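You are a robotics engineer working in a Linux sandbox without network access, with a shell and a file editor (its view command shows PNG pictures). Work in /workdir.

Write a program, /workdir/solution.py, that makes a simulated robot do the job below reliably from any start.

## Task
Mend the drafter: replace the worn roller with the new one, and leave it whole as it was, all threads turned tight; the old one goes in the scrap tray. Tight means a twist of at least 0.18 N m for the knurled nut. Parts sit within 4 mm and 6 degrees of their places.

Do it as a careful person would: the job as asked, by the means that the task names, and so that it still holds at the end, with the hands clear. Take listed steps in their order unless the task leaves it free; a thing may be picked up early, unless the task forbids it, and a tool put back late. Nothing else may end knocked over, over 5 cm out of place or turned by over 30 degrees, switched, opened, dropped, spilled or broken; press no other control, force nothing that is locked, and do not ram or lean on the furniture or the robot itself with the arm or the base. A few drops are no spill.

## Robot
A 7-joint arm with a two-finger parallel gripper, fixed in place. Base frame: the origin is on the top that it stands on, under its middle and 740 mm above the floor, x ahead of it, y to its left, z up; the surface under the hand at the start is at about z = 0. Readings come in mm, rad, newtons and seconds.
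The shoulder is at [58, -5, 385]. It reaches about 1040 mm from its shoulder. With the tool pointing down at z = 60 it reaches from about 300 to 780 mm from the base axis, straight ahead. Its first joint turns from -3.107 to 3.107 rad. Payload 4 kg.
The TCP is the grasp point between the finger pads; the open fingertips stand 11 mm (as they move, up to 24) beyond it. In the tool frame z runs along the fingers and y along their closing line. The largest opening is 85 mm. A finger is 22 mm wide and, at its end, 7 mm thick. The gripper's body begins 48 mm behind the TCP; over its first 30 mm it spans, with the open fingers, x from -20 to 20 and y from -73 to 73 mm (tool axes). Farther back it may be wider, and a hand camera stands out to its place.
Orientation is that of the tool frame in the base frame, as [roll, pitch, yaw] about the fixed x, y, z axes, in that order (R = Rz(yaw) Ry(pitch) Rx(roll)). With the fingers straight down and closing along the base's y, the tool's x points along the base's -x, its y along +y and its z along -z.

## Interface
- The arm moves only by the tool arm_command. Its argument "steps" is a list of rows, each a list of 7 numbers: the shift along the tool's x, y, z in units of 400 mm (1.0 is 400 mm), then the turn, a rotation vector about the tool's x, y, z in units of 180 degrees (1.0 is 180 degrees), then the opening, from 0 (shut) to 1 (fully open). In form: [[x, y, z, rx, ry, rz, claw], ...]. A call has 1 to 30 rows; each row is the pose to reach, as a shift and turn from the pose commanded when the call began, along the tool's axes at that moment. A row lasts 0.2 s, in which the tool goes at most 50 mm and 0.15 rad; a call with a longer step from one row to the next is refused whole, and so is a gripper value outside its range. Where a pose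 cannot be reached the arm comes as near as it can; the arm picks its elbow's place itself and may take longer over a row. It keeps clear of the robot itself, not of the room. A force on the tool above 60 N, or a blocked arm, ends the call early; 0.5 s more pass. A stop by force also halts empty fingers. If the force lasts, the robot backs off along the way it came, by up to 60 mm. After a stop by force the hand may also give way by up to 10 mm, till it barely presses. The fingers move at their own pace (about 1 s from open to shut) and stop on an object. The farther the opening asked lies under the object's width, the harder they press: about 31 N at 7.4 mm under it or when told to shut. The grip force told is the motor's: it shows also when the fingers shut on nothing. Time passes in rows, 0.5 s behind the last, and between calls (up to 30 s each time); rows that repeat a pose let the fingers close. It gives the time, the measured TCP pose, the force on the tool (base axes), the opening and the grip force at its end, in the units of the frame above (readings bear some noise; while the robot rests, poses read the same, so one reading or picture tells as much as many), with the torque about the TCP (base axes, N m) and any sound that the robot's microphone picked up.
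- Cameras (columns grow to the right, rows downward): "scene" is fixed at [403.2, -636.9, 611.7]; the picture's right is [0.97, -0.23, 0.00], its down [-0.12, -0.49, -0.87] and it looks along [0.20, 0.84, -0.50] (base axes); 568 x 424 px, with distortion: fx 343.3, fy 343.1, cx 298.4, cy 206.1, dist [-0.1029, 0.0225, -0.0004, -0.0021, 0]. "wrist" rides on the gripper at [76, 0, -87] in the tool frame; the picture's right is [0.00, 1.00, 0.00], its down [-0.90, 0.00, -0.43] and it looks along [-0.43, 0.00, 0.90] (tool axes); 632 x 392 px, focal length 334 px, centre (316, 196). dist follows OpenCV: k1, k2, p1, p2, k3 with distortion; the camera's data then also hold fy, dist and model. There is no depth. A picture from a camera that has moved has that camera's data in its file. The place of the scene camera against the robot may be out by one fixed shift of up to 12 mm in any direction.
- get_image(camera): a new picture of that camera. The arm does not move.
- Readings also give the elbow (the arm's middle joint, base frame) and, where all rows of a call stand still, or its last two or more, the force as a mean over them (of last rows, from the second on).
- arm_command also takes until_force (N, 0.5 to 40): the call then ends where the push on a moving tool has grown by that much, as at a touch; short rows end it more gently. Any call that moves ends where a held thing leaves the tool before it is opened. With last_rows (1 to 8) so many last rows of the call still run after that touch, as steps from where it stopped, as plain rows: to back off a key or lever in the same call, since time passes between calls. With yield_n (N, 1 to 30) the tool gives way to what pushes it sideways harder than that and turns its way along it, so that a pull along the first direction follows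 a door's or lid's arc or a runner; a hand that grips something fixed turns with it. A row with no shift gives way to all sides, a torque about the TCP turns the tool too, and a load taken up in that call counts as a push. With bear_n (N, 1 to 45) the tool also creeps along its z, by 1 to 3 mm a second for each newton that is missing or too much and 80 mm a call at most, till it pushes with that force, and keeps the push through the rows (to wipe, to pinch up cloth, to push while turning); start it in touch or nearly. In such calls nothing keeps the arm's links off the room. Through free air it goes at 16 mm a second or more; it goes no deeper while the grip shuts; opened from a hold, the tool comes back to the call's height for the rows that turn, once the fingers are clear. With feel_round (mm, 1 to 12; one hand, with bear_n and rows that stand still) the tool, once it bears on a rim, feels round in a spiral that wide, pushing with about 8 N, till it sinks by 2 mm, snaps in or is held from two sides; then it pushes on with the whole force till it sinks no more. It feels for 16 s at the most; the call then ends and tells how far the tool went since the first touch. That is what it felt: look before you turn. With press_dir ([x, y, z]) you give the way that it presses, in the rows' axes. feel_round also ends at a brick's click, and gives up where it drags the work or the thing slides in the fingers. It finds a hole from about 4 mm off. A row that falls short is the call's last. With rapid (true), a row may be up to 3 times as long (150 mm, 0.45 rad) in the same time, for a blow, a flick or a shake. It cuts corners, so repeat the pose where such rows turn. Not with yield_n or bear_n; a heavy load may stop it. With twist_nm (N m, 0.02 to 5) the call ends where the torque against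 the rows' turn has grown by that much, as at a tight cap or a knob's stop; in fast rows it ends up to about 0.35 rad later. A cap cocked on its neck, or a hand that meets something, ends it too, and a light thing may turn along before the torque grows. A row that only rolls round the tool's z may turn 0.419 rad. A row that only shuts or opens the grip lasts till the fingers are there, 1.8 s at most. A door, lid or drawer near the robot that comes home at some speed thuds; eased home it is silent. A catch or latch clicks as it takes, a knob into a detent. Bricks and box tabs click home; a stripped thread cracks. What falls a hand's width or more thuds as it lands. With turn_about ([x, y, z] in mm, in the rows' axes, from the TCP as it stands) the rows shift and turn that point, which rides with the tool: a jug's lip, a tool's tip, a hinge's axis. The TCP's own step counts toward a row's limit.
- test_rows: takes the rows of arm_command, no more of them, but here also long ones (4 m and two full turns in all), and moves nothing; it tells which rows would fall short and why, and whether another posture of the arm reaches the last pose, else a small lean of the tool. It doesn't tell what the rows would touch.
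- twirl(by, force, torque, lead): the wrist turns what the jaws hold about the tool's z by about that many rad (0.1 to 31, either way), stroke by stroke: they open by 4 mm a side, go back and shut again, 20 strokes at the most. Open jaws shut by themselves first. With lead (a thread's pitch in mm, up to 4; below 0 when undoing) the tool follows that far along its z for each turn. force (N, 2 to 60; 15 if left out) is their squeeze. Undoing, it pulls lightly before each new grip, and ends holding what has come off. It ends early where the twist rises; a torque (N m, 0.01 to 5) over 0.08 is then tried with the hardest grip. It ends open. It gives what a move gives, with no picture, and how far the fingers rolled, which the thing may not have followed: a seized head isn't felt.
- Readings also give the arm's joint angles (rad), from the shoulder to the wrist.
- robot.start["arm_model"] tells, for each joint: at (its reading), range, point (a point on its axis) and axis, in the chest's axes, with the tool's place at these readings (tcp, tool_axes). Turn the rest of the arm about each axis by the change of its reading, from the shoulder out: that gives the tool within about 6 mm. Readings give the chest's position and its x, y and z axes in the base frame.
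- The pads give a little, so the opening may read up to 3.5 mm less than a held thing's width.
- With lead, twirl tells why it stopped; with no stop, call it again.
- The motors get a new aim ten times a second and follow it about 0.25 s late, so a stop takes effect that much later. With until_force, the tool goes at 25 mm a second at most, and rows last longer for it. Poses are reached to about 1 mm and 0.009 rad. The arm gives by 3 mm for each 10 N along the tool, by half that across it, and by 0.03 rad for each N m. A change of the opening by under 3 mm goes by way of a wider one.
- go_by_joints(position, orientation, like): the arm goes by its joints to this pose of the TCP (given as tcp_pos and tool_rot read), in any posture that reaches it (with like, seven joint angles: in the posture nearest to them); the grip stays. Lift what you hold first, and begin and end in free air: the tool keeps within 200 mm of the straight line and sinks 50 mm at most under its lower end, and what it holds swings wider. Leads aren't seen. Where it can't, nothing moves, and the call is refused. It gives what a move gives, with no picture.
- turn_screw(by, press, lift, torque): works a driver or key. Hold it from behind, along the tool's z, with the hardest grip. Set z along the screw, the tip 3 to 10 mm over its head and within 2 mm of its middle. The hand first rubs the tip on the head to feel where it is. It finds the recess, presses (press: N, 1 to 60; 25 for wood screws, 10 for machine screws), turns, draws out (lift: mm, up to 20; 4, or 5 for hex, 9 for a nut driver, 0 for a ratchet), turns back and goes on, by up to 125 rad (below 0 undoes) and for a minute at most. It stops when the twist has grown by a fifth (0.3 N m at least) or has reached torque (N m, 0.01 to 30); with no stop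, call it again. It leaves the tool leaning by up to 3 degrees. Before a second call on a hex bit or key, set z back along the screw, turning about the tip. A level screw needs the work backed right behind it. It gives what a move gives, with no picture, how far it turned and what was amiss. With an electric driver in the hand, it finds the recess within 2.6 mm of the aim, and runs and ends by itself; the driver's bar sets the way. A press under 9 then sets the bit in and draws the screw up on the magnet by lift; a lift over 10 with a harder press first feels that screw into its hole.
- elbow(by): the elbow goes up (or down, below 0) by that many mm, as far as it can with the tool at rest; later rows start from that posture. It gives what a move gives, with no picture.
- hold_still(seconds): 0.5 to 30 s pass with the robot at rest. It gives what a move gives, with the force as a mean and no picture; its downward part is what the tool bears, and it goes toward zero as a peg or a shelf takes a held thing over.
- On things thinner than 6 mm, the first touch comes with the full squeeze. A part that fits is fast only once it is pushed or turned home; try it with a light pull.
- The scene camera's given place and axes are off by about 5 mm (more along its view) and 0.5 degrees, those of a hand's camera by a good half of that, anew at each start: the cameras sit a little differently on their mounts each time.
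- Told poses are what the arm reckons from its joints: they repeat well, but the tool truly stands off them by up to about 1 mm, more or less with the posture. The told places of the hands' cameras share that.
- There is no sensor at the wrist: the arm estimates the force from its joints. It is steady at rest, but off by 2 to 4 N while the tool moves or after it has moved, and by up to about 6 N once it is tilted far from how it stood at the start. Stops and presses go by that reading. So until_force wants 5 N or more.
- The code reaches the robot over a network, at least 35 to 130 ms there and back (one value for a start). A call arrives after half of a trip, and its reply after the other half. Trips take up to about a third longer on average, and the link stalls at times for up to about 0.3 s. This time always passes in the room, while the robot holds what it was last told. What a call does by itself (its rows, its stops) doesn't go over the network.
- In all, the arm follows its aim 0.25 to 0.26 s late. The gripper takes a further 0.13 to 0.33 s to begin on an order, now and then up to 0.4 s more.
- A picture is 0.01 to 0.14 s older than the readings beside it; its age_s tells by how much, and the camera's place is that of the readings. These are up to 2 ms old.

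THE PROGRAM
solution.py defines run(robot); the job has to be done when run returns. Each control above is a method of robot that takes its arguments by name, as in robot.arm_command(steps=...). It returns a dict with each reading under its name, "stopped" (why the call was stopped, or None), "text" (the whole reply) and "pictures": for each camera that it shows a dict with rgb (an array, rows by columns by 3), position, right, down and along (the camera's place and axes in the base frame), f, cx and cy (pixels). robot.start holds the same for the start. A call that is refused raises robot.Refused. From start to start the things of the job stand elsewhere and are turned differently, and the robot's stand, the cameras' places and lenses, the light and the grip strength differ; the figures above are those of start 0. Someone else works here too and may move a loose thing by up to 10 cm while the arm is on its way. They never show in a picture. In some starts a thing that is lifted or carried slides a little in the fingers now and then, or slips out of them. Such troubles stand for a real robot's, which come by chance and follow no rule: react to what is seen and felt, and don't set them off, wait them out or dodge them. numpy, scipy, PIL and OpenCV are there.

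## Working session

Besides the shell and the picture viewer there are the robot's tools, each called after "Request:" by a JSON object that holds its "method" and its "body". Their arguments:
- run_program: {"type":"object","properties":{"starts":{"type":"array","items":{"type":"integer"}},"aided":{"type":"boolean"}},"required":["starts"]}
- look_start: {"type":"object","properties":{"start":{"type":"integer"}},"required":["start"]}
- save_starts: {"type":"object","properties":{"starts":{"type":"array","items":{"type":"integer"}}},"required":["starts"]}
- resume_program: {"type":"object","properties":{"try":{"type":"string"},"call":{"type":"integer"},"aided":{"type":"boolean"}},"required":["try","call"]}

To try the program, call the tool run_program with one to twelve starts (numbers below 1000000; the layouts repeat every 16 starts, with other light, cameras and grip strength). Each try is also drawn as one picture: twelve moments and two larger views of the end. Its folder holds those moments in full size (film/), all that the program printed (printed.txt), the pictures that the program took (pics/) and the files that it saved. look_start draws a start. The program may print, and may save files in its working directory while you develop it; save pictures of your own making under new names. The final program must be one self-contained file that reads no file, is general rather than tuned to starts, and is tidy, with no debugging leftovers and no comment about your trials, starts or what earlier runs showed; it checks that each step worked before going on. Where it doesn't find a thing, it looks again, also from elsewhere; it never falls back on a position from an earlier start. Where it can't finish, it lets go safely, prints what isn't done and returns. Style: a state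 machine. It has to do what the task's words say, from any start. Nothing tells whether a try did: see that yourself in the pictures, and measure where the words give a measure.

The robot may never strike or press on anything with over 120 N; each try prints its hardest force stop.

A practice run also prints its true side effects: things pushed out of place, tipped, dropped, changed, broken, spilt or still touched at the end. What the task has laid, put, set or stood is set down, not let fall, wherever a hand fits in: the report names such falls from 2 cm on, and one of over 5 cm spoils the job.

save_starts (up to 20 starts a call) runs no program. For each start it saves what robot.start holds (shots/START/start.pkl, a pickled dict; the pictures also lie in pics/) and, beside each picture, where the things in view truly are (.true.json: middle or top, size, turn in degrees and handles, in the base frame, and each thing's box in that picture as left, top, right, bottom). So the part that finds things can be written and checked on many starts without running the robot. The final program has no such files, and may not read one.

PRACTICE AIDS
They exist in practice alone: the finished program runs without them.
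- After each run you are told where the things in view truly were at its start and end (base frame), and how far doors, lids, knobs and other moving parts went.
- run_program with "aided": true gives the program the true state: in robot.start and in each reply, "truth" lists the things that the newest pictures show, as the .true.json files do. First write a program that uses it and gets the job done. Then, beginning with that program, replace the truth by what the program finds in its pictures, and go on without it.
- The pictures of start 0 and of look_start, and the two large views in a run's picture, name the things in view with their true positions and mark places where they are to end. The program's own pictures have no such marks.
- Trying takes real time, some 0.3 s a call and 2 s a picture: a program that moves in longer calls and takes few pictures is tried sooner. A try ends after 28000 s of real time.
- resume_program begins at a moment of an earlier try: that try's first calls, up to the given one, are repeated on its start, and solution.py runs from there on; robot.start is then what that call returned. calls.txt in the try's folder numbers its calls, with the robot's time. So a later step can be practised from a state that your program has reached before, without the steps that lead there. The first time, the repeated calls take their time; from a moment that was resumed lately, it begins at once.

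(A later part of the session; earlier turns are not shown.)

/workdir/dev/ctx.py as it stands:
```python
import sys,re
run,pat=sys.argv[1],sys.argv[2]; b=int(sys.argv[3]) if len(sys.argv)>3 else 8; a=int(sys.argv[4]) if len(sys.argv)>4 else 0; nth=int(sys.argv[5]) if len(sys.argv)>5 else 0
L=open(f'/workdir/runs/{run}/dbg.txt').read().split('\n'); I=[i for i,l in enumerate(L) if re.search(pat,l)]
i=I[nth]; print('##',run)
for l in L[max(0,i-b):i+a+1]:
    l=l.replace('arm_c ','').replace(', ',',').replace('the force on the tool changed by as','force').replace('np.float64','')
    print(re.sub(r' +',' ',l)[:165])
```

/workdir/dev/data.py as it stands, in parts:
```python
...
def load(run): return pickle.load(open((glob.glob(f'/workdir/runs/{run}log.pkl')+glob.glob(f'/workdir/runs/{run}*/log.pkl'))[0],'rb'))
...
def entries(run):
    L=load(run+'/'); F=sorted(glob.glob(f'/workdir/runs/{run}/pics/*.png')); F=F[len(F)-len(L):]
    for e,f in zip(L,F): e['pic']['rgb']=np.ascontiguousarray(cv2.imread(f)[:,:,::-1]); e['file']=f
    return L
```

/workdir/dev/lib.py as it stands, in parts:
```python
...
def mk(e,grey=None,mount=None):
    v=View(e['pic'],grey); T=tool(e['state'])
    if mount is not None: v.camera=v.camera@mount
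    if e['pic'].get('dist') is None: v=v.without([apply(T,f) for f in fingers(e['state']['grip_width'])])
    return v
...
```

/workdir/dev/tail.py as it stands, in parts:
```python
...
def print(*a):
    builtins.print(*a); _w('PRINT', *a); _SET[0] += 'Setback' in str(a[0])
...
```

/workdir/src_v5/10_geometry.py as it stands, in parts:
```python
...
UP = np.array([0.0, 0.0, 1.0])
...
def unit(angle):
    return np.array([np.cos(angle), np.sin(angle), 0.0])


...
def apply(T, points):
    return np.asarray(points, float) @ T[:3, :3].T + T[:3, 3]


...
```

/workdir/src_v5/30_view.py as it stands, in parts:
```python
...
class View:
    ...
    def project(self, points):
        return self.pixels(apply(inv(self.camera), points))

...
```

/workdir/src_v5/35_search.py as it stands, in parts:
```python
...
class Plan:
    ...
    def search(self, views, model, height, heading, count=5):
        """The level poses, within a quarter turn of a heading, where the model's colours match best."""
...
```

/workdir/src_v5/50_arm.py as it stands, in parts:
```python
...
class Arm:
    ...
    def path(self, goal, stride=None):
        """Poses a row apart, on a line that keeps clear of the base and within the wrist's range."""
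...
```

View /workdir/runs/022_start102/film.png

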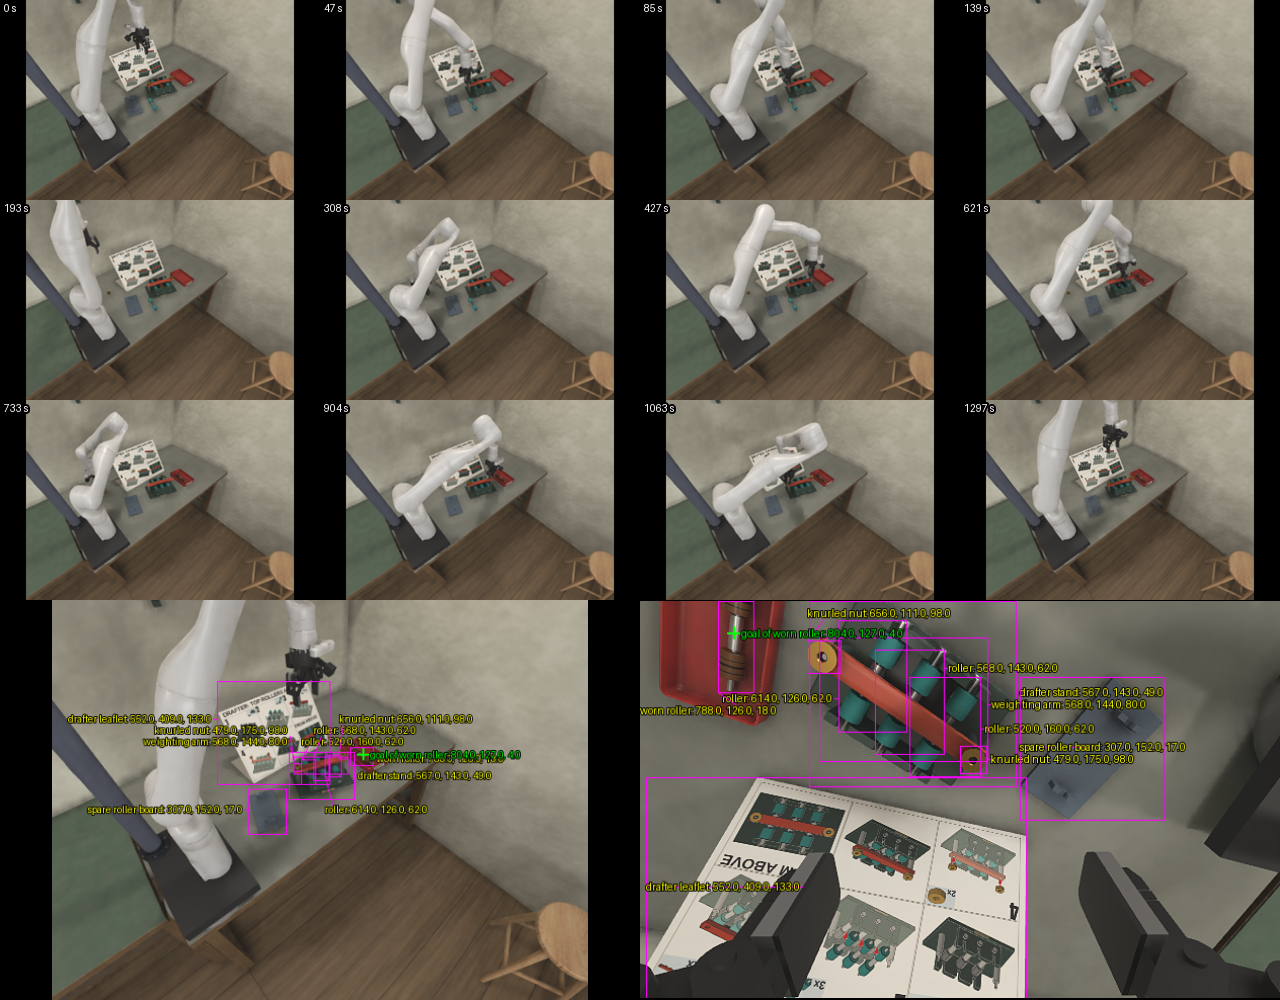

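```bash
cd /workdir && python3 dev/ctx.py 022_start102 "===== PARK near nut call 84" 0 150 | cut -c1-150; grep -n parking runs/022_start102/dbg.txt
```

```text
## 022_start102
===== PARK near nut call 84
85 t166 n2 [478.5,173.9,160.1] roll 1.63 tilt 0.004 F [-1.7,-0.1,-0.1] M -0.07 w 29.9 37.3 
86 t168 n8 [478.6,174.7,330.1] roll 1.62 tilt 0.007 F [-1.5,-0.8,1.6] M 0.09 w 29.9 36.8 
87 t172 n15 [224.3,387.2,330.2] roll 1.44 tilt 0.008 F [0.1,-2.5,-0.6] M 0.09 w 29.6 37.0 
88 t174 n8 [224.5,386.9,160.4] roll 1.46 tilt 0.008 F [-0.9,-1.2,1.1] M 0.1 w 29.6 37.1 
89 t175 n5 [225.8,388.1,72.6] roll 1.45 tilt 0.003 F [0.5,-1.2,-0.2] M 0.09 w 29.6 36.7 
90 pic wrist 
 fit 1 v ['gold'] q0.39 (225.8 387.0 52.7 | 0.1 0.1 -29.8) d (0.6 -1.0 0.0 | 0.0 -0.0 -0.0) 
 fit 1 v ['gold'] q0.38 (227.7 385.3 49.7 | 0.1 0.1 -29.8) d (3.1 -1.5 0.0 | 0.0 -0.0 -0.0) 
 fit 1 v ['gold'] q0.34 (230.6 384.0 46.7 | 0.1 0.1 -29.8) d (6.3 -1.2 0.0 | 0.0 0.0 -0.0) 
 fit 1 v ['gold'] q0.28 (233.1 382.7 43.7 | 0.1 0.1 -29.8) d (9.1 -1.1 0.0 | 0.0 0.0 0.0) 
 grip (0.0 0.0 19.9 | 0.0 -0.0 0.0)
91 t180 n20 uf [225.4,387.5,28.0] roll 1.45 tilt 0.003 F [-2.3,-1.8,1.3] M 0.11 w 29.6 36.9 stopped in row 20: force much 
92 t182 n6 uf [225.3,387.4,28.0] roll 1.45 tilt 0.003 F [-1.6,-1.9,0.7] M 0.11 w 29.6 37.1 stopped in row 3: force much a 
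 lower gap 0.10174546922615235 off (0.3 -0.1 0.1 | 0.1 0.1 -0.3)
93 t183 n3 [225.3,387.4,28.0] roll 1.45 tilt 0.003 F [-1.6,-0.9,-0.7] M 0.11 w 43.5 0.1 
94 t184 n2 [225.6,387.7,57.9] roll 1.45 tilt 0.003 F [-0.8,1.9,-1.3] M 0.11 w 43.5 0.0 
95 t186 n4 [225.3,387.9,160.2] roll 1.45 tilt 0.003 F [0.0,-0.4,-1.3] M 0.13 w 43.5 0.1 
96 pic wrist 
 fit 1 v ['gold'] q0.00 (220.2 395.1 7.9 | -0.0 -0.0 -30.0) d (-7.9 4.0 -0.1 | -0.0 -0.0 0.0) 
 agree gold 0.14
PRINT Setback (set aside the near nut): the near nut is not where it should be
97 t187 n3 [225.3,388.0,159.9] roll 1.44 tilt 0.003 F [-1.1,-0.3,-0.8] M 0.08 w 43.5 0.2 
===== FIND near nut call 97
98 t188 n5 [225.2,388.8,330.0] roll 1.45 tilt 0.003 F [-0.8,-2.6,-0.7] M -0.06 w 85.2 0.1 
99 t190 n3 [197.4,339.2,389.4] roll 1.57 tilt 0.004 F [-3.5,-1.1,-0.1] M 0.12 w 85.2 0.0 
100 pic wrist 
101 t193 n12 [198.3,339.4,390.8] roll 0.01 tilt 0.003 F [-0.3,-2.2,0.4] M -0.12 w 85.2 0.0 
102 pic wrist 
103 t196 n12 [197.5,339.5,390.1] roll -1.57 tilt 0.005 F [-1.4,-0.4,1.8] M 0.05 w 85.2 0.1 
104 pic wrist 
 matches ['0.81@225,385']
105 t198 n4 [224.6,385.0,259.6] roll -1.56 tilt 0.009 F [-1.0,0.8,1.4] M 0.02 w 85.2 0.1 
106 pic wrist 
107 t201 n12 [225.2,384.9,260.0] roll -0.00 tilt 0.004 F [-1.8,-0.6,1.0] M 0.05 w 85.2 0.0 
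108 pic wrist 
109 t204 n12 [225.6,385.7,159.8] roll 1.57 tilt 0.002 F [0.6,-1.1,-2.2] M 0.08 w 85.2 0.0 
110 pic wrist 
 fit 3 v ['gold'] q0.84 (225.5 386.1 8.3 | 5.2 -1.7 -124.7) d (-0.4 0.9 -0.1 | 5.2 -1.7 -0.1) 
 fit 3 v ['gold'] q0.84 (225.4 386.0 8.4 | 4.9 -2.7 -124.3) d (-0.2 0.8 0.0 | 4.9 6.3 0.3) 
 settle 0.71 (225.5 386.1 8.3 | 5.2 -1.7 -124.7) guess (225.2 385.1 11.0 | 0.0 0.0 -95.0)
PRINT The near nut is lying or held awkwardly.
===== PARK near nut call 110
 grasp (224.4 387.6 27.7 | -1.8 -5.2 -34.5) rel (0.0 0.0 19.5 | 0.0 -0.0 0.0) hits 0
111 t207 n3 [224.8,388.4,160.0] roll 1.37 tilt 0.093 F [0.0,-2.0,-1.1] M 0.01 w 43.5 0.1 
112 pic wrist 
 agree gold 0.15
PRINT Setback (set aside the near nut): the near nut is not where it should be
113 t208 n3 [224.8,388.3,160.0] roll 1.37 tilt 0.093 F [-0.3,-1.8,-0.4] M 0.01 w 43.5 0.0 
===== FIND near nut call 113
114 t210 n5 [225.0,387.9,330.6] roll 1.36 tilt 0.004 F [-0.6,-3.1,0.2] M 0.07 w 85.2 0.0 
115 t211 n3 [201.8,330.9,389.7] roll 1.57 tilt 0.003 F [0.3,-1.0,0.3] M 0.14 w 85.2 0.2 
116 pic wrist 
117 t214 n12 [202.7,330.9,389.4] roll 0.00 tilt 0.004 F [-2.2,-0.6,-1.0] M 0.02 w 85.2 0.1 
118 pic wrist 
119 t217 n12 [201.3,331.0,390.4] roll -1.57 tilt 0.004 F [-1.2,-1.8,-0.5] M 0.06 w 85.2 0.1 
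120 pic wrist 
 matches ['0.80@225,385']
121 t219 n5 [224.3,385.2,259.8] roll -1.57 tilt 0.004 F [-1.5,-0.7,0.9] M 0.14 w 85.2 0.0 
122 pic wrist 
123 t223 n12 [225.1,385.8,260.9] roll -0.00 tilt 0.004 F [-1.0,-1.7,-0.3] M 0.13 w 85.2 0.0 
124 pic wrist 
125 t226 n12 [224.2,384.6,159.4] roll 1.57 tilt 0.007 F [-1.7,-2.0,-1.1] M 0.04 w 85.2 0.0 
126 pic wrist 
 fit 3 v ['gold'] q0.84 (225.7 386.0 7.9 | -5.1 0.9 39.2) d (0.7 -0.7 -0.8 | -5.1 0.9 -0.0) 
 fit 3 v ['gold'] q0.83 (225.7 385.9 8.0 | -5.3 1.4 39.6) d (0.7 -0.7 -0.7 | -5.3 -7.5 0.3) 
 settle 0.73 (225.7 386.0 7.9 | -5.1 0.9 39.2) guess (224.5 385.1 11.0 | 0.0 0.0 175.3)
PRINT The near nut is lying or held awkwardly.
===== PARK near nut call 126
 grasp (224.8 387.5 27.3 | -5.1 0.9 39.2) rel (0.0 0.0 19.5 | 0.0 -0.0 0.0) hits 0
127 t230 n9 [223.1,390.6,159.7] roll 2.65 tilt 0.088 F [0.2,-1.9,0.8] M 0.02 w 43.5 0.0 
128 pic wrist 
 agree gold 0.83
 sight near nut (225.7 386.0 7.9 | -5.1 0.9 39.2) lift 6.0
129 t234 n20 uf [222.7,389.6,110.7] roll 2.65 tilt 0.088 F [-1.7,-1.9,0.7] M 0.15 w 43.5 0.1 
130 t239 n20 uf [222.8,389.2,63.3] roll 2.65 tilt 0.092 F [-0.5,-0.5,0.7] M 0.07 w 43.5 0.0 
131 pic wrist 
 agree gold 0.82
 sight near nut (225.7 386.0 7.9 | -5.1 0.9 39.2) lift 6.0
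132 t240 n4 uf [222.6,389.4,57.7] roll 2.65 tilt 0.088 F [-0.5,-2.2,2.0] M 0.1 w 43.5 0.1 
133 t244 n14 uf [224.9,388.0,26.9] roll 2.66 tilt 0.091 F [0.6,-0.6,-0.1] M 0.09 w 43.5 0.0 
134 t246 n3 [224.9,388.0,26.8] roll 2.66 tilt 0.091 F [-1.3,-0.1,0.2] M 0.07 w 28.7 37.3 
135 t247 n5 uf [225.0,388.5,37.3] roll 2.66 tilt 0.091 F [-0.8,-0.8,-1.6] M 0.0 w 28.7 37.0 
136 t250 n12 [225.2,387.2,71.6] roll 1.45 tilt 0.005 F [1.1,0.2,-1.1] M 0.08 w 28.7 36.8 
137 pic wrist 
 fit 1 v ['gold'] q0.40 (226.7 385.2 52.5 | 0.1 -0.3 -30.0) d (2.5 -1.1 0.0 | 0.0 -0.0 -0.0) 
 fit 1 v ['gold'] q0.39 (229.3 383.8 49.5 | 0.1 -0.3 -30.0) d (5.4 -1.0 0.0 | 0.0 -0.0 -0.0) 
 fit 1 v ['gold'] q0.35 (232.1 382.5 46.6 | 0.1 -0.3 -30.0) d (8.5 -0.7 0.0 | 0.0 0.0 -0.0) 
 fit 1 v ['gold'] q0.20 (232.0 382.9 43.6 | 0.1 -0.3 -30.0) d (8.2 -0.4 0.0 | 0.0 0.0 -0.0) 
 grip (0.3 0.0 19.1 | 0.0 0.0 0.0)
138 t255 n20 uf [225.4,387.3,25.8] roll 1.45 tilt 0.004 F [-0.3,-1.5,1.6] M 0.12 w 28.7 37.1 stopped in row 20: force much 
139 t256 n5 uf [225.8,387.3,25.7] roll 1.45 tilt 0.006 F [-0.9,-2.6,2.0] M 0.16 w 28.7 37.1 stopped in row 3: force much a 
 lower gap -1.387717463751308 off (0.4 -0.0 -1.4 | -0.2 0.3 0.1)
140 t258 n3 [225.8,387.3,25.7] roll 1.45 tilt 0.006 F [-0.9,-1.9,1.3] M 0.14 w 44.0 0.1 
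141 t259 n2 [225.3,387.1,55.6] roll 1.45 tilt 0.006 F [0.5,1.0,-0.7] M 0.05 w 44.0 0.1 
142 t261 n4 [224.8,387.4,160.5] roll 1.45 tilt 0.006 F [-0.5,-1.3,-1.6] M 0.06 w 44.0 0.0 
143 pic wrist 
 fit 1 v ['gold'] q0.54 (224.6 386.4 8.2 | 0.0 -0.0 -30.0) d (0.1 -1.3 0.2 | 0.0 -0.0 -0.0) 
 agree gold 0.20
PRINT Setback (set aside the near nut): the near nut is not where it should be
144 t262 n3 [224.7,387.4,160.1] roll 1.45 tilt 0.007 F [-0.7,-1.0,-0.7] M -0.02 w 44.0 0.0 
===== FIND near nut call 144
145 t264 n5 [224.1,386.6,330.0] roll 1.45 tilt 0.007 F [-1.2,-1.2,-1.2] M -0.1 w 85.2 0.0 
146 t265 n3 [201.6,331.4,390.4] roll 1.57 tilt 0.004 F [-1.9,-1.3,-0.2] M 0.08 w 85.2 0.1 
147 pic wrist 
148 t268 n12 [201.3,331.5,389.9] roll 0.00 tilt 0.002 F [-1.0,-1.7,-0.7] M -0.01 w 85.2 0.0 
149 pic wrist 
150 t271 n12 [201.1,331.3,389.9] roll -1.57 tilt 0.002 F [-1.5,-1.5,0.2] M 0.04 w 85.2 0.2 
151 pic wrist 
 matches ['0.79@227,385']
152 t273 n5 [225.9,385.3,260.0] roll -1.57 tilt 0.001 F [-1.1,-1.5,-0.7] M 0.13 w 85.2 0.0 
153 pic wrist 
154 t276 n12 [227.1,386.3,259.5] roll -0.00 tilt 0.002 F [-1.0,-1.1,0.2] M 0.01 w 85.2 0.1 
155 pic wrist 
156 t280 n12 [226.3,385.2,160.5] roll 1.57 tilt 0.003 F [-0.5,-0.8,-0.1] M 0.08 w 85.2 0.2 
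157 pic wrist 
 fit 3 v ['gold'] q0.97 (226.4 385.5 7.8 | 1.6 4.7 158.2) d (-1.4 0.2 0.2 | 1.6 4.7 0.1) 
 fit 3 v ['gold'] q0.97 (226.3 385.4 7.7 | 2.1 4.5 158.4) d (-1.3 0.2 0.4 | 2.2 14.3 0.3) 
 settle 0.81 (226.4 385.5 7.8 | 1.6 4.7 158.2) guess (226.6 385.4 11.0 | 0.0 0.0 -95.0)
PRINT The near nut is lying or held awkwardly.
===== PARK near nut call 157
 grasp (225.1 386.6 27.2 | -1.6 -4.7 -21.8) rel (0.0 0.0 19.5 | 0.0 -0.0 0.0) hits 0
158 t282 n2 [225.3,387.6,160.0] roll 1.59 tilt 0.087 F [-1.5,-2.5,0.8] M 0.12 w 43.5 0.0 
159 pic wrist 
 agree gold 0.47
 sight near nut (226.4 385.5 7.8 | 1.6 4.7 158.2) lift 6.0
160 t287 n20 uf [224.9,387.9,110.8] roll 1.59 tilt 0.087 F [-2.4,-2.3,-0.5] M 0.08 w 43.5 0.0 
161 t292 n20 uf [225.2,387.5,63.2] roll 1.59 tilt 0.087 F [-2.3,-1.2,0.1] M 0.16 w 43.5 0.2 
162 pic wrist 
 agree gold 0.83
 sight near nut (226.4 385.5 7.8 | 1.6 4.7 158.2) lift 6.0
163 t293 n4 uf [225.5,387.5,57.1] roll 1.60 tilt 0.087 F [-1.2,-1.2,1.3] M 0.14 w 43.5 0.0 
164 t296 n13 uf [224.7,386.9,27.0] roll 1.60 tilt 0.088 F [-1.4,-0.4,0.1] M 0.16 w 43.5 0.0 
165 t298 n3 [224.7,387.0,27.3] roll 1.60 tilt 0.088 F [-1.6,0.0,1.0] M 0.15 w 29.9 36.5 
166 t300 n5 uf [225.1,386.5,37.8] roll 1.60 tilt 0.088 F [-0.7,-3.7,-0.8] M 0.12 w 29.9 36.8 
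167 t301 n5 [224.7,387.9,71.8] roll 1.45 tilt 0.002 F [0.3,-1.2,0.5] M 0.13 w 29.9 37.1 
168 pic wrist 
 fit 1 v ['gold'] q0.39 (224.2 387.1 52.4 | -0.1 0.0 -30.1) d (-0.5 -0.9 -0.0 | 0.0 0.0 -0.0) 
 fit 1 v ['gold'] q0.54 (226.6 385.6 49.4 | -0.1 0.0 -30.1) d (2.4 -1.0 -0.0 | 0.0 0.0 -0.0) 
 fit 1 v ['gold'] q0.45 (229.1 384.7 46.5 | -0.1 0.0 -30.1) d (5.0 -0.6 0.0 | 0.0 0.0 -0.0) 
 fit 1 v ['gold'] q0.38 (231.6 383.8 43.5 | -0.1 -0.0 -30.1) d (7.6 -0.1 0.0 | 0.0 -0.0 0.0) 
 grip (-2.8 -1.0 22.4 | -0.0 0.0 0.0)
169 t306 n20 uf [223.0,389.7,27.6] roll 1.44 tilt 0.003 F [-0.3,-2.4,-0.3] M 0.03 w 29.6 37.0 stopped in row 20: force much 
170 t308 n4 uf [223.2,390.5,26.9] roll 1.44 tilt 0.003 F [0.4,-2.4,1.3] M 0.05 w 29.6 37.1 stopped in row 4: force much a 
171 t309 n4 uf [222.9,390.6,26.9] roll 1.44 tilt 0.003 F [0.5,-2.0,1.2] M 0.05 w 29.6 36.9 stopped in row 3: force much a 
 lower gap -3.4586916836146493 off (-0.6 0.4 -3.5 | -0.1 0.1 0.0)
172 t310 n3 [223.0,390.6,26.9] roll 1.44 tilt 0.003 F [0.4,-1.6,0.7] M 0.07 w 43.5 0.1 
173 t312 n2 [222.7,390.4,57.1] roll 1.44 tilt 0.003 F [-2.5,1.1,-1.4] M 0.05 w 43.5 0.0 
174 t313 n4 [222.5,391.0,159.8] roll 1.44 tilt 0.003 F [-1.7,-1.7,0.0] M -0.07 w 43.5 0.0 
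175 pic wrist 
 fit 1 v ['gold'] q0.70 (221.9 389.4 8.3 | 0.0 -0.1 -30.0) d (-3.7 -0.0 0.3 | 0.0 -0.1 -0.0) 
35:    parking weighting arm (573.1 -20.4 10.0 | 0.0 0.0 170.0)
36:    parking near nut (225.1 387.6 8.0 | 0.0 0.0 0.0)
37:    parking far nut (681.1 255.6 8.0 | 0.0 0.0 0.0)
```

```bash
cd /workdir && ls runs/022_start102/pics | head -60 | tr '\n' ' '; cat dev/lib.py | head -60
```

```text
000_scene.json 000_scene.png 000_wrist.json 000_wrist.png 002_scene.json 002_scene.png 006_wrist.json 006_wrist.png 008_wrist.json 008_wrist.png 010_wrist.json 010_wrist.png 013_wrist.json 013_wrist.png 015_wrist.json 015_wrist.png 019_wrist.json 019_wrist.png 023_wrist.json 023_wrist.png 025_wrist.json 025_wrist.png 115_wrist.json 115_wrist.png 122_wrist.json 122_wrist.png 126_wrist.json 126_wrist.png 129_wrist.json 129_wrist.png 131_wrist.json 131_wrist.png 133_wrist.json 133_wrist.png 135_wrist.json 135_wrist.png 138_wrist.json 138_wrist.png 140_wrist.json 140_wrist.png 144_wrist.json 144_wrist.png 146_wrist.json 146_wrist.png 149_wrist.json 149_wrist.png 151_wrist.json 151_wrist.png 153_wrist.json 153_wrist.png 155_wrist.json 155_wrist.png 158_wrist.json 158_wrist.png 161_wrist.json 161_wrist.png 168_wrist.json 168_wrist.png 175_wrist.json 175_wrist.png import sys,glob,time; sys.path.insert(0,'/workdir/dev')
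from data import *
for _f in sorted(glob.glob('/workdir/src/*.py')): exec(compile(open(_f).read(),_f,'exec'))
np.set_printoptions(precision=2,suppress=True,linewidth=170)
def tool(st):
    T=pose(st['tcp_pos']); T[:3,:3]=Rotation.from_euler('xyz',st['tool_rot']).as_matrix(); return T
def fingers_(w):
    tip=24.2-13.2*(w/85)**2.7; out=[]
    for s in (-1,1):
        out+=[box((-11,11),(s*w/2,s*(w/2+8)),(tip-38,tip)), np.vstack([box((-18,18),(s*(w/2),s*(w/2+18)),(tip-32,tip-45)),box((-20,20),(s*10,s*73),(-48,-60))])]
    return out
def mk(e,grey=None,mount=None):
    v=View(e['pic'],grey); T=tool(e['state'])
    if mount is not None: v.camera=v.camera@mount
    if e['pic'].get('dist') is None: v=v.without([apply(T,f) for f in fingers(e['state']['grip_width'])])
    return v
def draw(v,T,m,z=1,im=None):
    if im is None: im=cv2.resize(np.clip(v.rgb,0,255).astype(np.uint8),None,fx=z,fy=z,interpolation=cv2.INTER_CUBIC)
    for col,pts,n in outline(v,T,m):
        uv=v.project(apply(T,pts)); off,g=find_rim(v,col,uv,n,2)
        for q,o,gg in zip(uv,off,g): cv2.circle(im,tuple(np.round((q+.5)*z-.5).astype(int)),1 if z>1 else 0,(255,255,255) if gg and abs(o)<1 else (255,0,255),-1)
    return im
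def ypi(a): return (a+90)%180-90
```

```bash
cd /workdir && python3 dev/ctx.py 022_start102 "===== START near nut call 352" 0 70 | cut -c1-150
```

```text
## 022_start102
===== START near nut call 352
 grasp (221.9 389.4 27.8 | 0.1 -0.0 -90.0) rel (0.0 0.0 19.5 | 0.0 -0.0 0.0) hits 0
353 t631 n5 [593.7,133.5,330.3] roll -0.59 tilt 0.004 F [-0.1,0.6,-0.2] M 0.14 w 43.2 0.0 
354 t635 n16 [221.3,388.8,328.6] roll 0.40 tilt 0.002 F [-0.8,-1.8,1.3] M 0.09 w 43.2 0.1 
355 t636 n5 [221.0,389.8,160.3] roll 0.39 tilt 0.000 F [-2.3,-0.5,-0.4] M 0.04 w 43.2 0.0 
356 pic wrist 
 fit 1 v ['gold'] q1.00 (222.4 389.9 8.9 | -0.1 -0.1 -30.0) d (0.2 0.7 0.5 | -0.1 -0.1 0.0) 
 agree gold 0.87
 sight near nut (222.4 389.9 8.9 | -0.1 -0.1 -30.0) lift 6.0
357 t638 n4 [222.6,389.8,63.2] roll 0.39 tilt 0.003 F [0.2,-0.6,-0.6] M 0.1 w 43.2 0.0 
358 pic wrist 
 fit 1 v ['gold'] q0.90 (222.6 390.1 9.1 | -0.2 -0.2 -30.0) d (0.1 0.2 0.3 | -0.1 -0.1 0.0) 
 agree gold 0.79
 sight near nut (222.6 390.1 9.1 | -0.2 -0.2 -30.0) lift 6.0
359 t639 n3 uf [222.9,390.2,59.4] roll 0.39 tilt 0.001 F [-2.4,-1.4,0.5] M 0.12 w 43.2 0.1 
360 t643 n14 uf [223.2,390.1,28.4] roll 0.40 tilt 0.012 F [-0.3,-0.5,-0.6] M 0.21 w 43.2 0.1 
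361 t645 n3 [223.2,390.2,28.5] roll 0.40 tilt 0.012 F [-0.8,-0.8,0.8] M 0.18 w 0.0 27.5 
PRINT Setback (start the thread of the near nut): the fingers missed the near nut
362 t646 n3 [223.2,390.2,28.5] roll 0.40 tilt 0.012 F [-0.7,-1.0,1.3] M 0.19 w 0.0 26.8 
363 t648 n3 [223.2,390.2,28.5] roll 0.40 tilt 0.012 F [-1.2,-0.7,0.9] M 0.16 w 28.1 0.0 
364 t649 n4 [222.8,389.8,160.5] roll 0.40 tilt 0.010 F [0.4,-1.3,-1.3] M 0.03 w 28.1 0.0 
===== START near nut call 364
 grasp (222.6 390.2 28.6 | -0.3 -0.1 -0.0) rel (0.0 0.0 19.5 | 0.0 -0.0 0.0) hits 0
365 t652 n12 [223.1,390.6,160.0] roll 1.97 tilt 0.007 F [-0.4,-0.2,-1.3] M 0.03 w 44.0 0.0 
366 pic wrist 
 fit 1 v ['gold'] q0.00 (222.6 390.1 9.1 | -0.2 -0.2 -30.0) d (-0.0 0.0 0.0 | -0.0 0.0 -0.0) 
 agree gold 0.00
PRINT Setback (start the thread of the near nut): the near nut is not where it should be
367 t653 n3 [223.1,390.7,160.1] roll 1.97 tilt 0.007 F [0.0,-0.3,-0.5] M 0.0 w 44.0 0.0 
===== FIND near nut call 367
368 t655 n5 [223.5,390.7,330.2] roll 1.97 tilt 0.002 F [-0.3,-0.4,0.8] M 0.09 w 85.2 0.0 
369 t656 n4 [199.8,334.7,389.8] roll 1.57 tilt 0.002 F [-3.0,-0.7,0.6] M 0.14 w 85.2 0.1 
370 pic wrist 
371 t660 n12 [199.5,334.6,390.0] roll -0.00 tilt 0.003 F [-1.0,-0.4,0.6] M 0.12 w 85.2 0.0 
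372 pic wrist 
373 t663 n12 [199.2,334.7,389.6] roll -1.57 tilt 0.003 F [-2.0,-0.8,0.4] M 0.12 w 85.2 0.0 
374 pic wrist 
 matches ['0.76@204,479']
375 t666 n6 [204.0,479.4,259.7] roll -1.57 tilt 0.003 F [-1.4,0.0,-0.2] M -0.02 w 85.2 0.0 
376 pic wrist 
377 t669 n12 [203.6,478.9,260.2] roll 0.00 tilt 0.000 F [-1.0,-1.6,-0.6] M 0.07 w 85.2 0.0 
378 pic wrist 
379 t670 n3 [203.3,478.3,330.2] roll 0.00 tilt 0.002 F [0.0,-1.8,-0.9] M -0.04 w 85.2 0.1 
380 t673 n12 [203.9,479.9,329.5] roll 1.57 tilt 0.003 F [-1.4,-0.2,-0.3] M 0.09 w 85.2 0.0 
381 t674 n5 [203.5,478.3,160.6] roll 1.57 tilt 0.002 F [0.3,-0.6,-2.3] M 0.1 w 85.2 0.0 
382 pic wrist 
 fit 3 v ['gold'] q0.98 (204.8 482.4 7.8 | -3.2 -1.7 23.8) d (-0.1 -0.4 -5.1 | -3.2 -1.7 0.0) 
 fit 3 v ['gold'] q0.98 (204.1 483.2 23.6 | 176.2 -1.1 24.0) d (-2.1 -0.5 -10.5 | -3.9 9.8 -0.3) 
 settle 0.86 (204.8 482.4 7.8 | -3.2 -1.7 23.8) guess (203.6 479.1 11.0 | 0.0 0.0 -95.0)
PRINT The near nut is lying or held awkwardly.
===== PARK near nut call 382
 grasp (203.8 483.2 27.3 | -1.9 -3.1 -6.2) rel (0.0 0.0 19.5 | 0.0 -0.0 0.0) hits 0
383 t678 n3 [203.9,484.9,160.2] roll 1.74 tilt 0.061 F [-0.3,-1.3,0.5] M 0.08 w 43.2 0.0 
384 pic wrist 
 agree gold 0.88
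 sight near nut (204.8 482.4 7.8 | -3.2 -1.7 23.8) lift 6.0
385 t683 n20 uf [203.8,483.9,109.8] roll 1.75 tilt 0.062 F [-0.1,-1.0,-1.2] M 0.23 w 43.2 0.0 
386 t687 n20 uf [204.2,484.1,62.8] roll 1.75 tilt 0.061 F [-2.1,1.1,0.5] M 0.12 w 43.2 0.1 
387 pic wrist 
 agree gold 0.85
 sight near nut (204.8 482.4 7.8 | -3.2 -1.7 23.8) lift 6.0
388 t689 n4 uf [203.5,483.8,57.6] roll 1.75 tilt 0.069 F [-0.3,-0.8,1.1] M 0.09 w 43.2 0.1 
389 t692 n14 uf [204.0,483.5,27.1] roll 1.75 tilt 0.062 F [-0.6,-2.2,-0.8] M 0.11 w 43.2 0.1 
390 t694 n3 [204.0,483.6,27.5] roll 1.75 tilt 0.062 F [-0.6,-1.1,-0.5] M 0.08 w 29.6 36.9 
391 t696 n6 uf [204.2,483.3,37.7] roll 1.75 tilt 0.063 F [-1.7,-0.3,-0.5] M 0.08 w 29.6 37.5 
392 t698 n8 [224.7,387.9,71.7] roll 1.45 tilt 0.002 F [-0.8,-1.0,-1.6] M 0.07 w 0.0 28.6 
393 pic wrist 
PRINT Setback (set aside the near nut): the near nut is not between the fingers
394 t699 n3 [224.7,387.9,71.6] roll 1.45 tilt 0.002 F [-1.5,-0.4,-0.5] M 0.07 w 0.0 28.4 stopped in row 1: the held thing left the tool; the commande 
395 t701 n3 [224.7,388.0,71.6] roll 1.45 tilt 0.002 F [-2.2,0.0,-0.9] M 0.08 w 28.1 0.0 
396 t702 n3 [224.5,387.9,160.3] roll 1.45 tilt 0.002 F [-0.7,1.5,0.3] M 0.03 w 28.1 0.0 
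```

```bash
cd /workdir && cat dev/data.py | head -50; python3 - <<'E'
import sys; sys.path.insert(0,'/workdir/dev')
from lib import *
import pickle,os
L=pickle.load(open('runs/022_start102/log.pkl','rb'))
P=sorted(f for f in os.listdir('runs/022_start102/pics') if f.endswith('png') and not f.startswith('000'))
print(len(L),len(P))
ims=[]
for e,f in zip(L,P):
    if e['n'] in (90,96,112,143,159,175):
        im=cv2.imread('runs/022_start102/pics/'+f); print(e['n'],f); ims.append(im)
cv2.imwrite('/tmp/a.png',np.vstack([np.hstack(ims[:2]),np.hstack(ims[2:4]),np.hstack(ims[4:6])]))
E
```

```text
import pickle,glob,numpy as np,cv2
def load(run): return pickle.load(open((glob.glob(f'/workdir/runs/{run}log.pkl')+glob.glob(f'/workdir/runs/{run}*/log.pkl'))[0],'rb'))
def save(name,rgb): cv2.imwrite('/workdir/pics/'+name,np.ascontiguousarray(rgb[:,:,::-1]))
def grid(ims,cols):
    h=max(i.shape[0] for i in ims); w=max(i.shape[1] for i in ims)
    M=np.zeros((h*((len(ims)+cols-1)//cols),w*cols,3),np.uint8)
    for k,i in enumerate(ims):
        if i.ndim==2: i=np.dstack([i]*3)
        M[k//cols*h:k//cols*h+i.shape[0],k%cols*w:k%cols*w+i.shape[1]]=i
    return M
import json
def shot(i):
    s=pickle.load(open(f'/workdir/shots/{i}/start.pkl','rb')); T={}
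    for c in ['scene','wrist']:
        for t in json.load(open(f'/workdir/shots/{i}/pics/000_{c}.true.json'))['things']:
            T[(t['name'],tuple(t.get('centre',t.get('top'))))]=t
    return s,list(T.values())
def thing(T,name,loose=False):
    for t in T:
        if t['name']==name and (not loose or t['centre'][2]<50): return t
def entries(run):
    L=load(run+'/'); F=sorted(glob.glob(f'/workdir/runs/{run}/pics/*.png')); F=F[len(F)-len(L):]
    for e,f in zip(L,F): e['pic']['rgb']=np.ascontiguousarray(cv2.imread(f)[:,:,::-1]); e['file']=f
    return L
128 128
90 115_wrist.png
96 122_wrist.png
112 140_wrist.png
143 175_wrist.png
159 192_wrist.png
175 210_wrist.png
```

View /tmp/a.png

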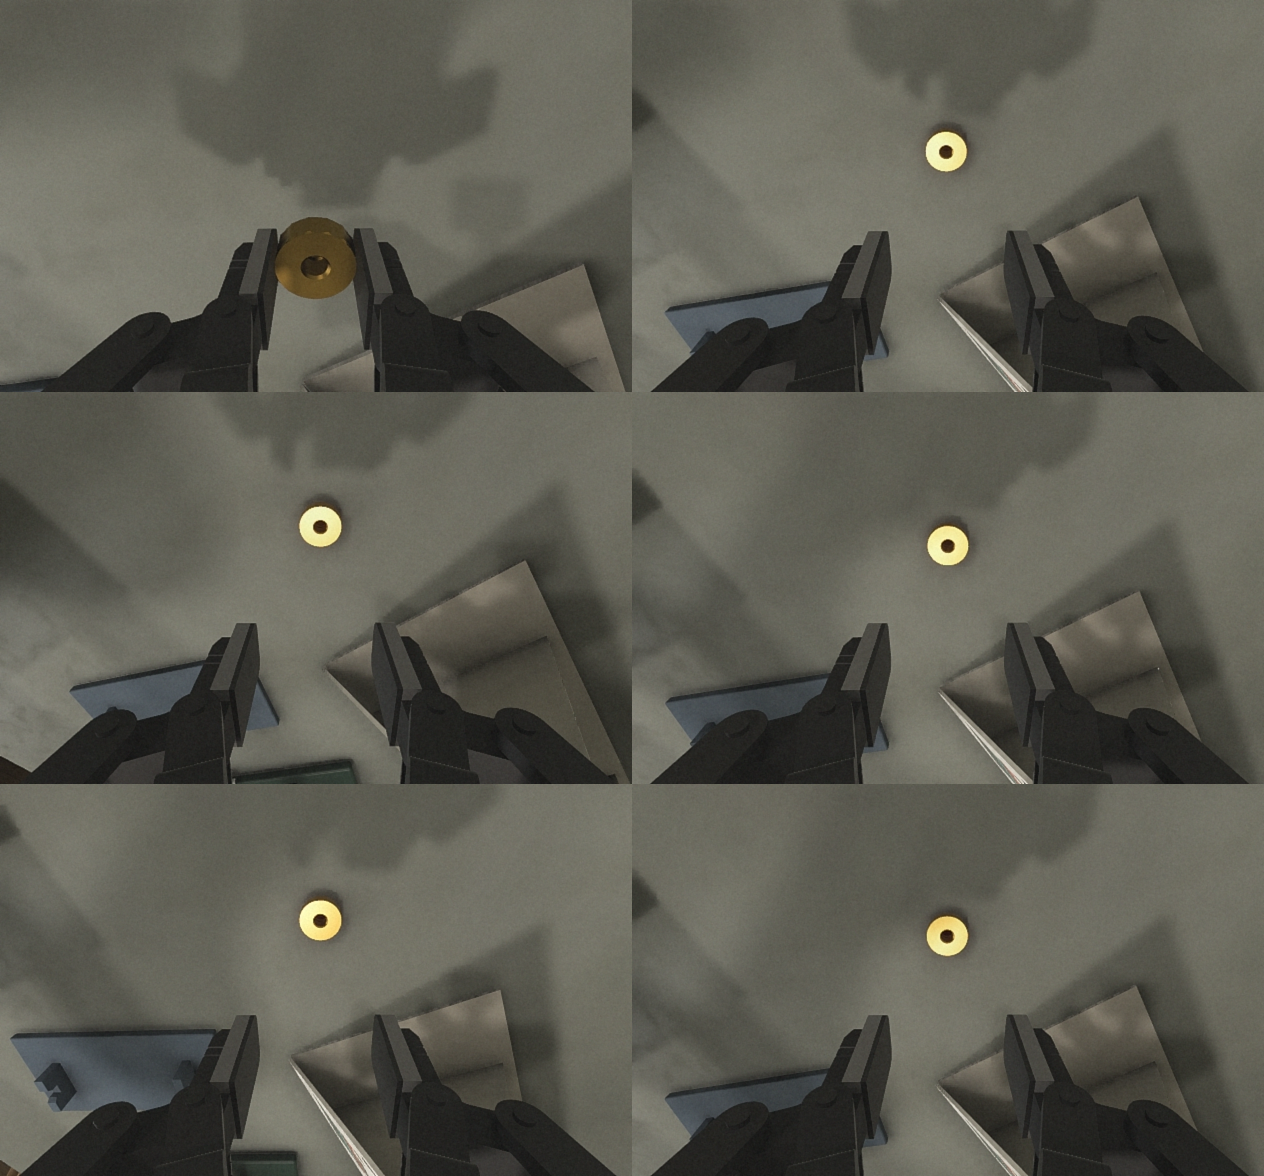

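```bash
cd /workdir && python3 - <<'E'
import sys; sys.path.insert(0,'/workdir/dev')
from lib import *
L=entries('022_start102')
for e in L:
    if e['n'] in (96,112,143,159,175):
        v=mk(e,e['grey'],e['mount'])
        T=[p[2] for p in e['parts'] if p[0]=='near nut'][0]
        pts=apply(T,[r*unit(a)+8*UP for a in np.arange(0,6.28,.8) for r in (9,)])
        uv=np.round(v.project(pts)).astype(int)
        print(e['n'],e['grey'],[tuple(int(x) for x in e['pic']['rgb'][b,a]) for a,b in uv][::2], v.hue[uv[:,1],uv[:,0]][::2].round(2).tolist())
E
for r in runs/022_*; do echo $r $(grep "agree gold" $r/dbg.txt | awk '{print $3}' | sort -n | head -6 | tr '\n' ' '); done
```

```text
96 [110. 108.  97.] [(245, 239, 169), (244, 232, 155), (247, 244, 177), (245, 249, 192)] [[0.0, -0.23999999463558197], [0.029999999329447746, -0.28999999165534973], [-0.009999999776482582, -0.20999999344348907], [-0.029999999329447746, -0.14000000059604645]]
112 [110. 108.  97.] [(241, 241, 179), (240, 233, 156), (242, 236, 165), (240, 241, 189)] [[-0.019999999552965164, -0.1899999976158142], [0.019999999552965164, -0.28999999165534973], [0.009999999776482582, -0.23999999463558197], [-0.019999999552965164, -0.12999999523162842]]
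143 [110. 108.  97.] [(247, 240, 168), (247, 233, 150), (246, 235, 159), (249, 246, 181)] [[0.009999999776482582, -0.23000000417232513], [0.029999999329447746, -0.3199999928474426], [0.019999999552965164, -0.2800000011920929], [-0.0, -0.20000000298023224]]
159 [110. 108.  97.] [(252, 244, 169), (254, 247, 174), (251, 223, 131), (253, 223, 129)] [[0.009999999776482582, -0.25999999046325684], [0.0, -0.23000000417232513], [0.09000000357627869, -0.41999998688697815], [0.10000000149011612, -0.4300000071525574]]
175 [110. 108.  97.] [(236, 230, 158), (236, 223, 143), (243, 221, 139), (241, 231, 152)] [[0.009999999776482582, -0.25999999046325684], [0.03999999910593033, -0.3199999928474426], [0.09000000357627869, -0.3799999952316284], [0.019999999552965164, -0.30000001192092896]]
runs/022_start100 0.73 0.74 0.74 0.74 0.76 0.76
runs/022_start101 0.70 0.76 0.77 0.77 0.77 0.77
runs/022_start102 0.00 0.14 0.14 0.15 0.20 0.26
runs/022_start103 0.75 0.75 0.76 0.77 0.78 0.79
runs/022_start104 0.37 0.49 0.70 0.74 0.75 0.75
runs/022_start105 0.68 0.74 0.74 0.74 0.76 0.76
runs/022_start106 0.76 0.76 0.78 0.78 0.79 0.80
runs/022_start107 0.67 0.73 0.73 0.74 0.74 0.75
runs/022_start108 0.71 0.74 0.74 0.75 0.75 0.76
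runs/022_start109 0.71 0.77 0.77 0.77 0.77 0.77
runs/022_start110 0.74 0.74 0.74 0.76 0.77 0.78
runs/022_start111 0.50 0.70 0.73 0.73 0.75 0.75
```

```bash
cd /workdir && python3 - <<'E'
import re,glob
for r in sorted(glob.glob('runs/022_*')):
    L=open(r+'/dbg.txt').read().split('\n'); st=''; out=[]
    for i,l in enumerate(L):
        if l.startswith('====='): st=l.split()[1]+l.split()[2][0]
        if l.strip().startswith('grip (') and 'gold' in L[i-1]:
            q=[float(re.search(r'q(\d\.\d+)',x).group(1)) for x in L[i-4:i]]
            g=l.split('(')[1].split('|')[0].split()
            out.append('%s q%.2f/%d %s'%(st[0]+st[-1],max(q),q.index(max(q)),','.join(g)))
    print(r[-3:],' | '.join(out))
E
```

```text
100 Pn q0.53/0 -0.8,-0.8,19.8 | Pf q0.45/0 2.0,-0.8,20.1 | Sn q0.54/0 1.6,-1.2,19.9 | Sn q0.61/0 1.5,-1.3,19.9 | Sf q0.61/0 0.4,-0.8,20.0 | Sf q0.66/0 -0.5,-1.2,20.0
101 Pn q0.55/1 -2.8,0.6,23.1 | Pf q0.53/0 -1.5,1.0,19.7 | Sn q0.67/0 -2.3,0.3,19.8 | Sn q0.71/0 -2.3,0.7,19.8 | Sf q0.76/0 -2.2,0.6,20.4 | Sf q0.76/0 -2.1,0.8,20.4
102 Pn q0.39/0 0.0,0.0,19.9 | Pn q0.40/0 0.3,0.0,19.1 | Pn q0.54/1 -2.8,-1.0,22.4 | Pf q0.49/0 -0.4,0.8,19.5 | Pn q0.52/1 -2.3,-1.2,22.6 | Pn q0.46/0 -2.0,-1.1,19.1 | Sn q0.65/0 -0.6,-1.3,19.2 | Sn q0.65/0 -0.6,-1.1,19.2 | Sf q0.73/0 -1.6,-0.4,19.2 | Sf q0.61/0 -2.2,-0.1,19.2
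103 Pn q0.61/0 -0.1,-0.3,19.1 | Pf q0.54/0 -0.8,-0.8,19.3 | Sn q0.57/0 0.6,-0.9,19.4 | Sn q0.51/0 0.4,-0.8,19.4 | Sf q0.63/0 1.0,-0.6,19.7 | Sf q0.64/0 0.6,-1.1,19.7
104 Pn q0.36/0 0.0,0.0,18.9 | Pf q0.45/0 -1.0,1.3,19.6 | Sn q0.47/0 0.4,0.4,19.3 | Sn q0.43/0 0.2,0.6,19.3 | Sf q0.61/0 -0.7,1.3,19.6 | Sf q0.61/0 -0.5,1.2,19.6
105 Pn q0.51/0 1.2,0.3,19.3 | Pf q0.68/0 -0.0,1.0,19.2 | Sn q0.75/0 -0.6,0.8,19.2 | Sn q0.74/0 -0.7,1.1,19.2 | Sf q0.73/0 1.4,1.0,19.2 | Sf q0.77/0 1.3,1.4,19.2
106 Pn q0.55/0 2.6,-1.0,19.3 | Pf q0.57/0 1.6,-1.3,20.5 | Sn q0.69/0 1.6,-1.6,19.6 | Sn q0.71/0 1.7,-1.5,19.6 | Sf q0.71/0 1.7,-1.3,20.0 | Sf q0.77/0 2.1,-1.1,20.0
107 Pn q0.51/1 0.1,0.1,22.6 | Pf q0.62/0 -2.0,-0.8,18.8 | Sn q0.69/0 -0.6,-1.4,19.2 | Sn q0.69/0 -0.5,-1.4,19.2 | Sf q0.83/0 -1.2,-1.2,20.4 | Sf q0.85/0 -2.0,-1.2,20.4
108 Pn q0.53/0 0.3,0.3,20.2 | Pf q0.67/0 -0.7,0.8,19.8 | Sn q0.58/0 -0.3,0.9,19.3 | Sn q0.62/0 -0.5,0.9,19.3 | Sf q0.79/0 1.2,0.7,19.7 | Sf q0.79/0 1.2,0.5,19.7
109 Pn q0.60/0 2.6,-1.4,19.8 | Pf q0.47/0 -0.5,-1.5,19.8 | Sn q0.67/0 -0.4,-1.2,19.3 | Sn q0.69/0 -0.2,-1.2,19.3 | Sf q0.79/1 -0.5,-1.0,22.5 | Sf q0.80/0 -0.2,-1.0,22.5
110 Pn q0.53/0 1.5,-0.3,20.2 | Pf q0.50/0 1.4,-0.6,19.2 | Sn q0.70/0 0.6,0.5,19.9 | Sn q0.68/0 1.0,0.4,19.9 | Sf q0.67/0 2.2,-0.2,20.2 | Sf q0.70/0 2.2,-0.1,20.2
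111 Pn q0.35/2 0.0,0.0,19.9 | Pf q0.59/0 1.7,-1.1,20.4 | Sn q0.63/0 2.4,-0.7,19.6 | Sn q0.62/0 2.5,-0.4,19.6 | Sf q0.63/0 2.5,-1.1,19.0 | Sf q0.63/0 2.6,-0.8,19.0
```

```bash
cd /workdir && python3 dev/ctx.py 022_start108 "weighting arm is not where" 7 24 | cut -c1-150; grep -n "parking\|sight weighting" runs/022_start108/dbg.txt; for c in red teal brown; do echo $c $(grep -h "agree $c" runs/022_*/dbg.txt | awk '{print $3}' | sort -n | head -14 | tr '\n' ' '); done
```

```text
## 022_start108
 fit 1 v ['red'] q0.99 (497.6 -26.0 10.1 | -0.0 0.4 170.2) d (0.1 -0.1 -0.1 | -0.0 0.1 0.0) 
 agree red 0.95
 sight weighting arm (497.6 -26.0 10.1 | -0.0 0.4 170.2) lift 0.0
233 t442 n3 [524.1,-29.5,68.0] roll -0.11 tilt 0.004 F [1.4,-0.7,0.8] M 0.12 w 39.6 0.1 
234 pic wrist 
 fit 1 v ['red'] q0.10 (497.7 -35.7 10.3 | -0.0 0.5 175.1) d (-1.8 9.5 0.1 | -0.1 0.0 4.9) 
 agree red 0.17
PRINT Setback (fit the weighting arm): the weighting arm is not where it should be
235 t443 n3 [524.1,-29.4,67.9] roll -0.11 tilt 0.005 F [0.4,-0.9,0.0] M 0.05 w 39.6 0.2 
236 t444 n3 [524.2,-29.8,160.7] roll -0.11 tilt 0.006 F [0.7,-0.5,-2.1] M -0.06 w 39.6 0.0 
===== FIND weighting arm call 236
237 t446 n5 [524.8,-29.7,329.8] roll -0.11 tilt 0.003 F [-0.7,-1.6,-1.5] M 0.01 w 84.8 0.1 
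238 t448 n12 [438.2,-31.2,389.8] roll -1.57 tilt 0.008 F [0.5,-0.6,-0.1] M -0.21 w 84.8 0.1 
239 pic wrist 
240 t452 n12 [437.9,-30.2,390.1] roll 0.00 tilt 0.003 F [-0.2,-0.8,-1.1] M 0.18 w 84.8 0.1 
241 pic wrist 
242 t455 n12 [437.7,-31.5,389.8] roll 1.57 tilt 0.003 F [-0.8,-0.4,-0.3] M 0.11 w 84.8 0.1 
243 pic wrist 
 matches ['0.90@542,-52','0.74@512,-46','0.74@572,-58','0.62@482,-40','0.61@602,-64']
244 t457 n7 [542.0,-51.1,160.1] roll 1.57 tilt 0.002 F [-0.8,-0.9,-0.3] M 0.22 w 84.8 0.1 
245 pic wrist 
246 t460 n12 [541.2,-51.9,160.2] roll 0.00 tilt 0.002 F [1.0,-0.5,-0.1] M 0.08 w 84.8 0.1 
247 pic wrist 
248 t463 n12 [542.4,-51.6,160.1] roll -1.57 tilt 0.004 F [0.6,-1.0,-0.7] M 0.09 w 84.8 0.1 
249 pic wrist 
 fit 3 v ['red'] q0.91 (541.7 -51.2 9.9 | -3.1 0.1 168.0) d (0.3 -1.6 -0.9 | -3.1 0.1 -0.0) 
 fit 3 v ['red'] q0.91 (541.7 -51.2 9.9 | -2.8 0.1 168.1) d (0.3 -1.7 -0.4 | -19.2 0.3 -0.1) 
 settle 0.93 (541.7 -51.2 9.9 | -2.8 0.1 168.1) guess (541.7 -51.7 13.0 | 0.0 0.0 170.1)
PRINT The weighting arm is lying or held awkwardly.
===== PARK weighting arm call 249
 grasp (568.9 -58.0 31.9 | -2.8 0.1 168.1) rel (-28.0 0.0 22.0 | 0.0 -0.0 0.0) hits 0
250 t468 n12 [568.5,-60.2,160.1] roll -0.09 tilt 0.053 F [0.0,-1.8,-0.9] M 0.08 w 39.6 0.0 
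35:    parking weighting arm (496.8 -26.6 10.0 | 0.0 0.0 170.0)
36:    parking near nut (424.8 -86.6 8.0 | 0.0 0.0 0.0)
37:    parking far nut (712.8 -14.6 8.0 | 0.0 0.0 0.0)
235:    sight weighting arm (550.6 111.2 80.2 | 0.3 -0.0 -4.1) lift 0.0
240:    sight weighting arm (550.5 110.8 80.3 | 0.3 -0.0 -4.1) lift 0.0
261:    sight weighting arm (497.7 -26.1 10.2 | 0.0 0.4 170.2) lift 0.0
361:    sight weighting arm (497.6 -26.0 10.1 | -0.0 0.4 170.2) lift 0.0
393:    sight weighting arm (541.7 -51.2 9.9 | -2.8 0.1 168.1) lift 0.0
398:    sight weighting arm (541.7 -51.2 9.9 | -2.8 0.1 168.1) lift 0.0
419:    sight weighting arm (496.6 -26.5 10.1 | 0.0 0.2 169.9) lift 0.0
426:    sight weighting arm (496.7 -26.2 10.4 | -0.0 0.5 169.8) lift 0.0
431:    sight weighting arm (496.5 -26.4 9.8 | -0.1 -0.1 169.8) lift 0.0
463:    sight weighting arm (550.6 111.1 80.3 | -0.3 0.0 175.9) lift 0.0
red 0.17 0.65 0.68 0.69 0.69 0.69 0.70 0.71 0.71 0.72 0.72 0.73 0.73 0.77
teal 0.69 0.73 0.76 0.77 0.78 0.78 0.79 0.79 0.80 0.80 0.80 0.81 0.81 0.81
brown 0.43 0.45 0.48 0.49 0.50 0.53 0.55 0.55 0.56 0.57 0.57 0.58 0.59 0.60
```

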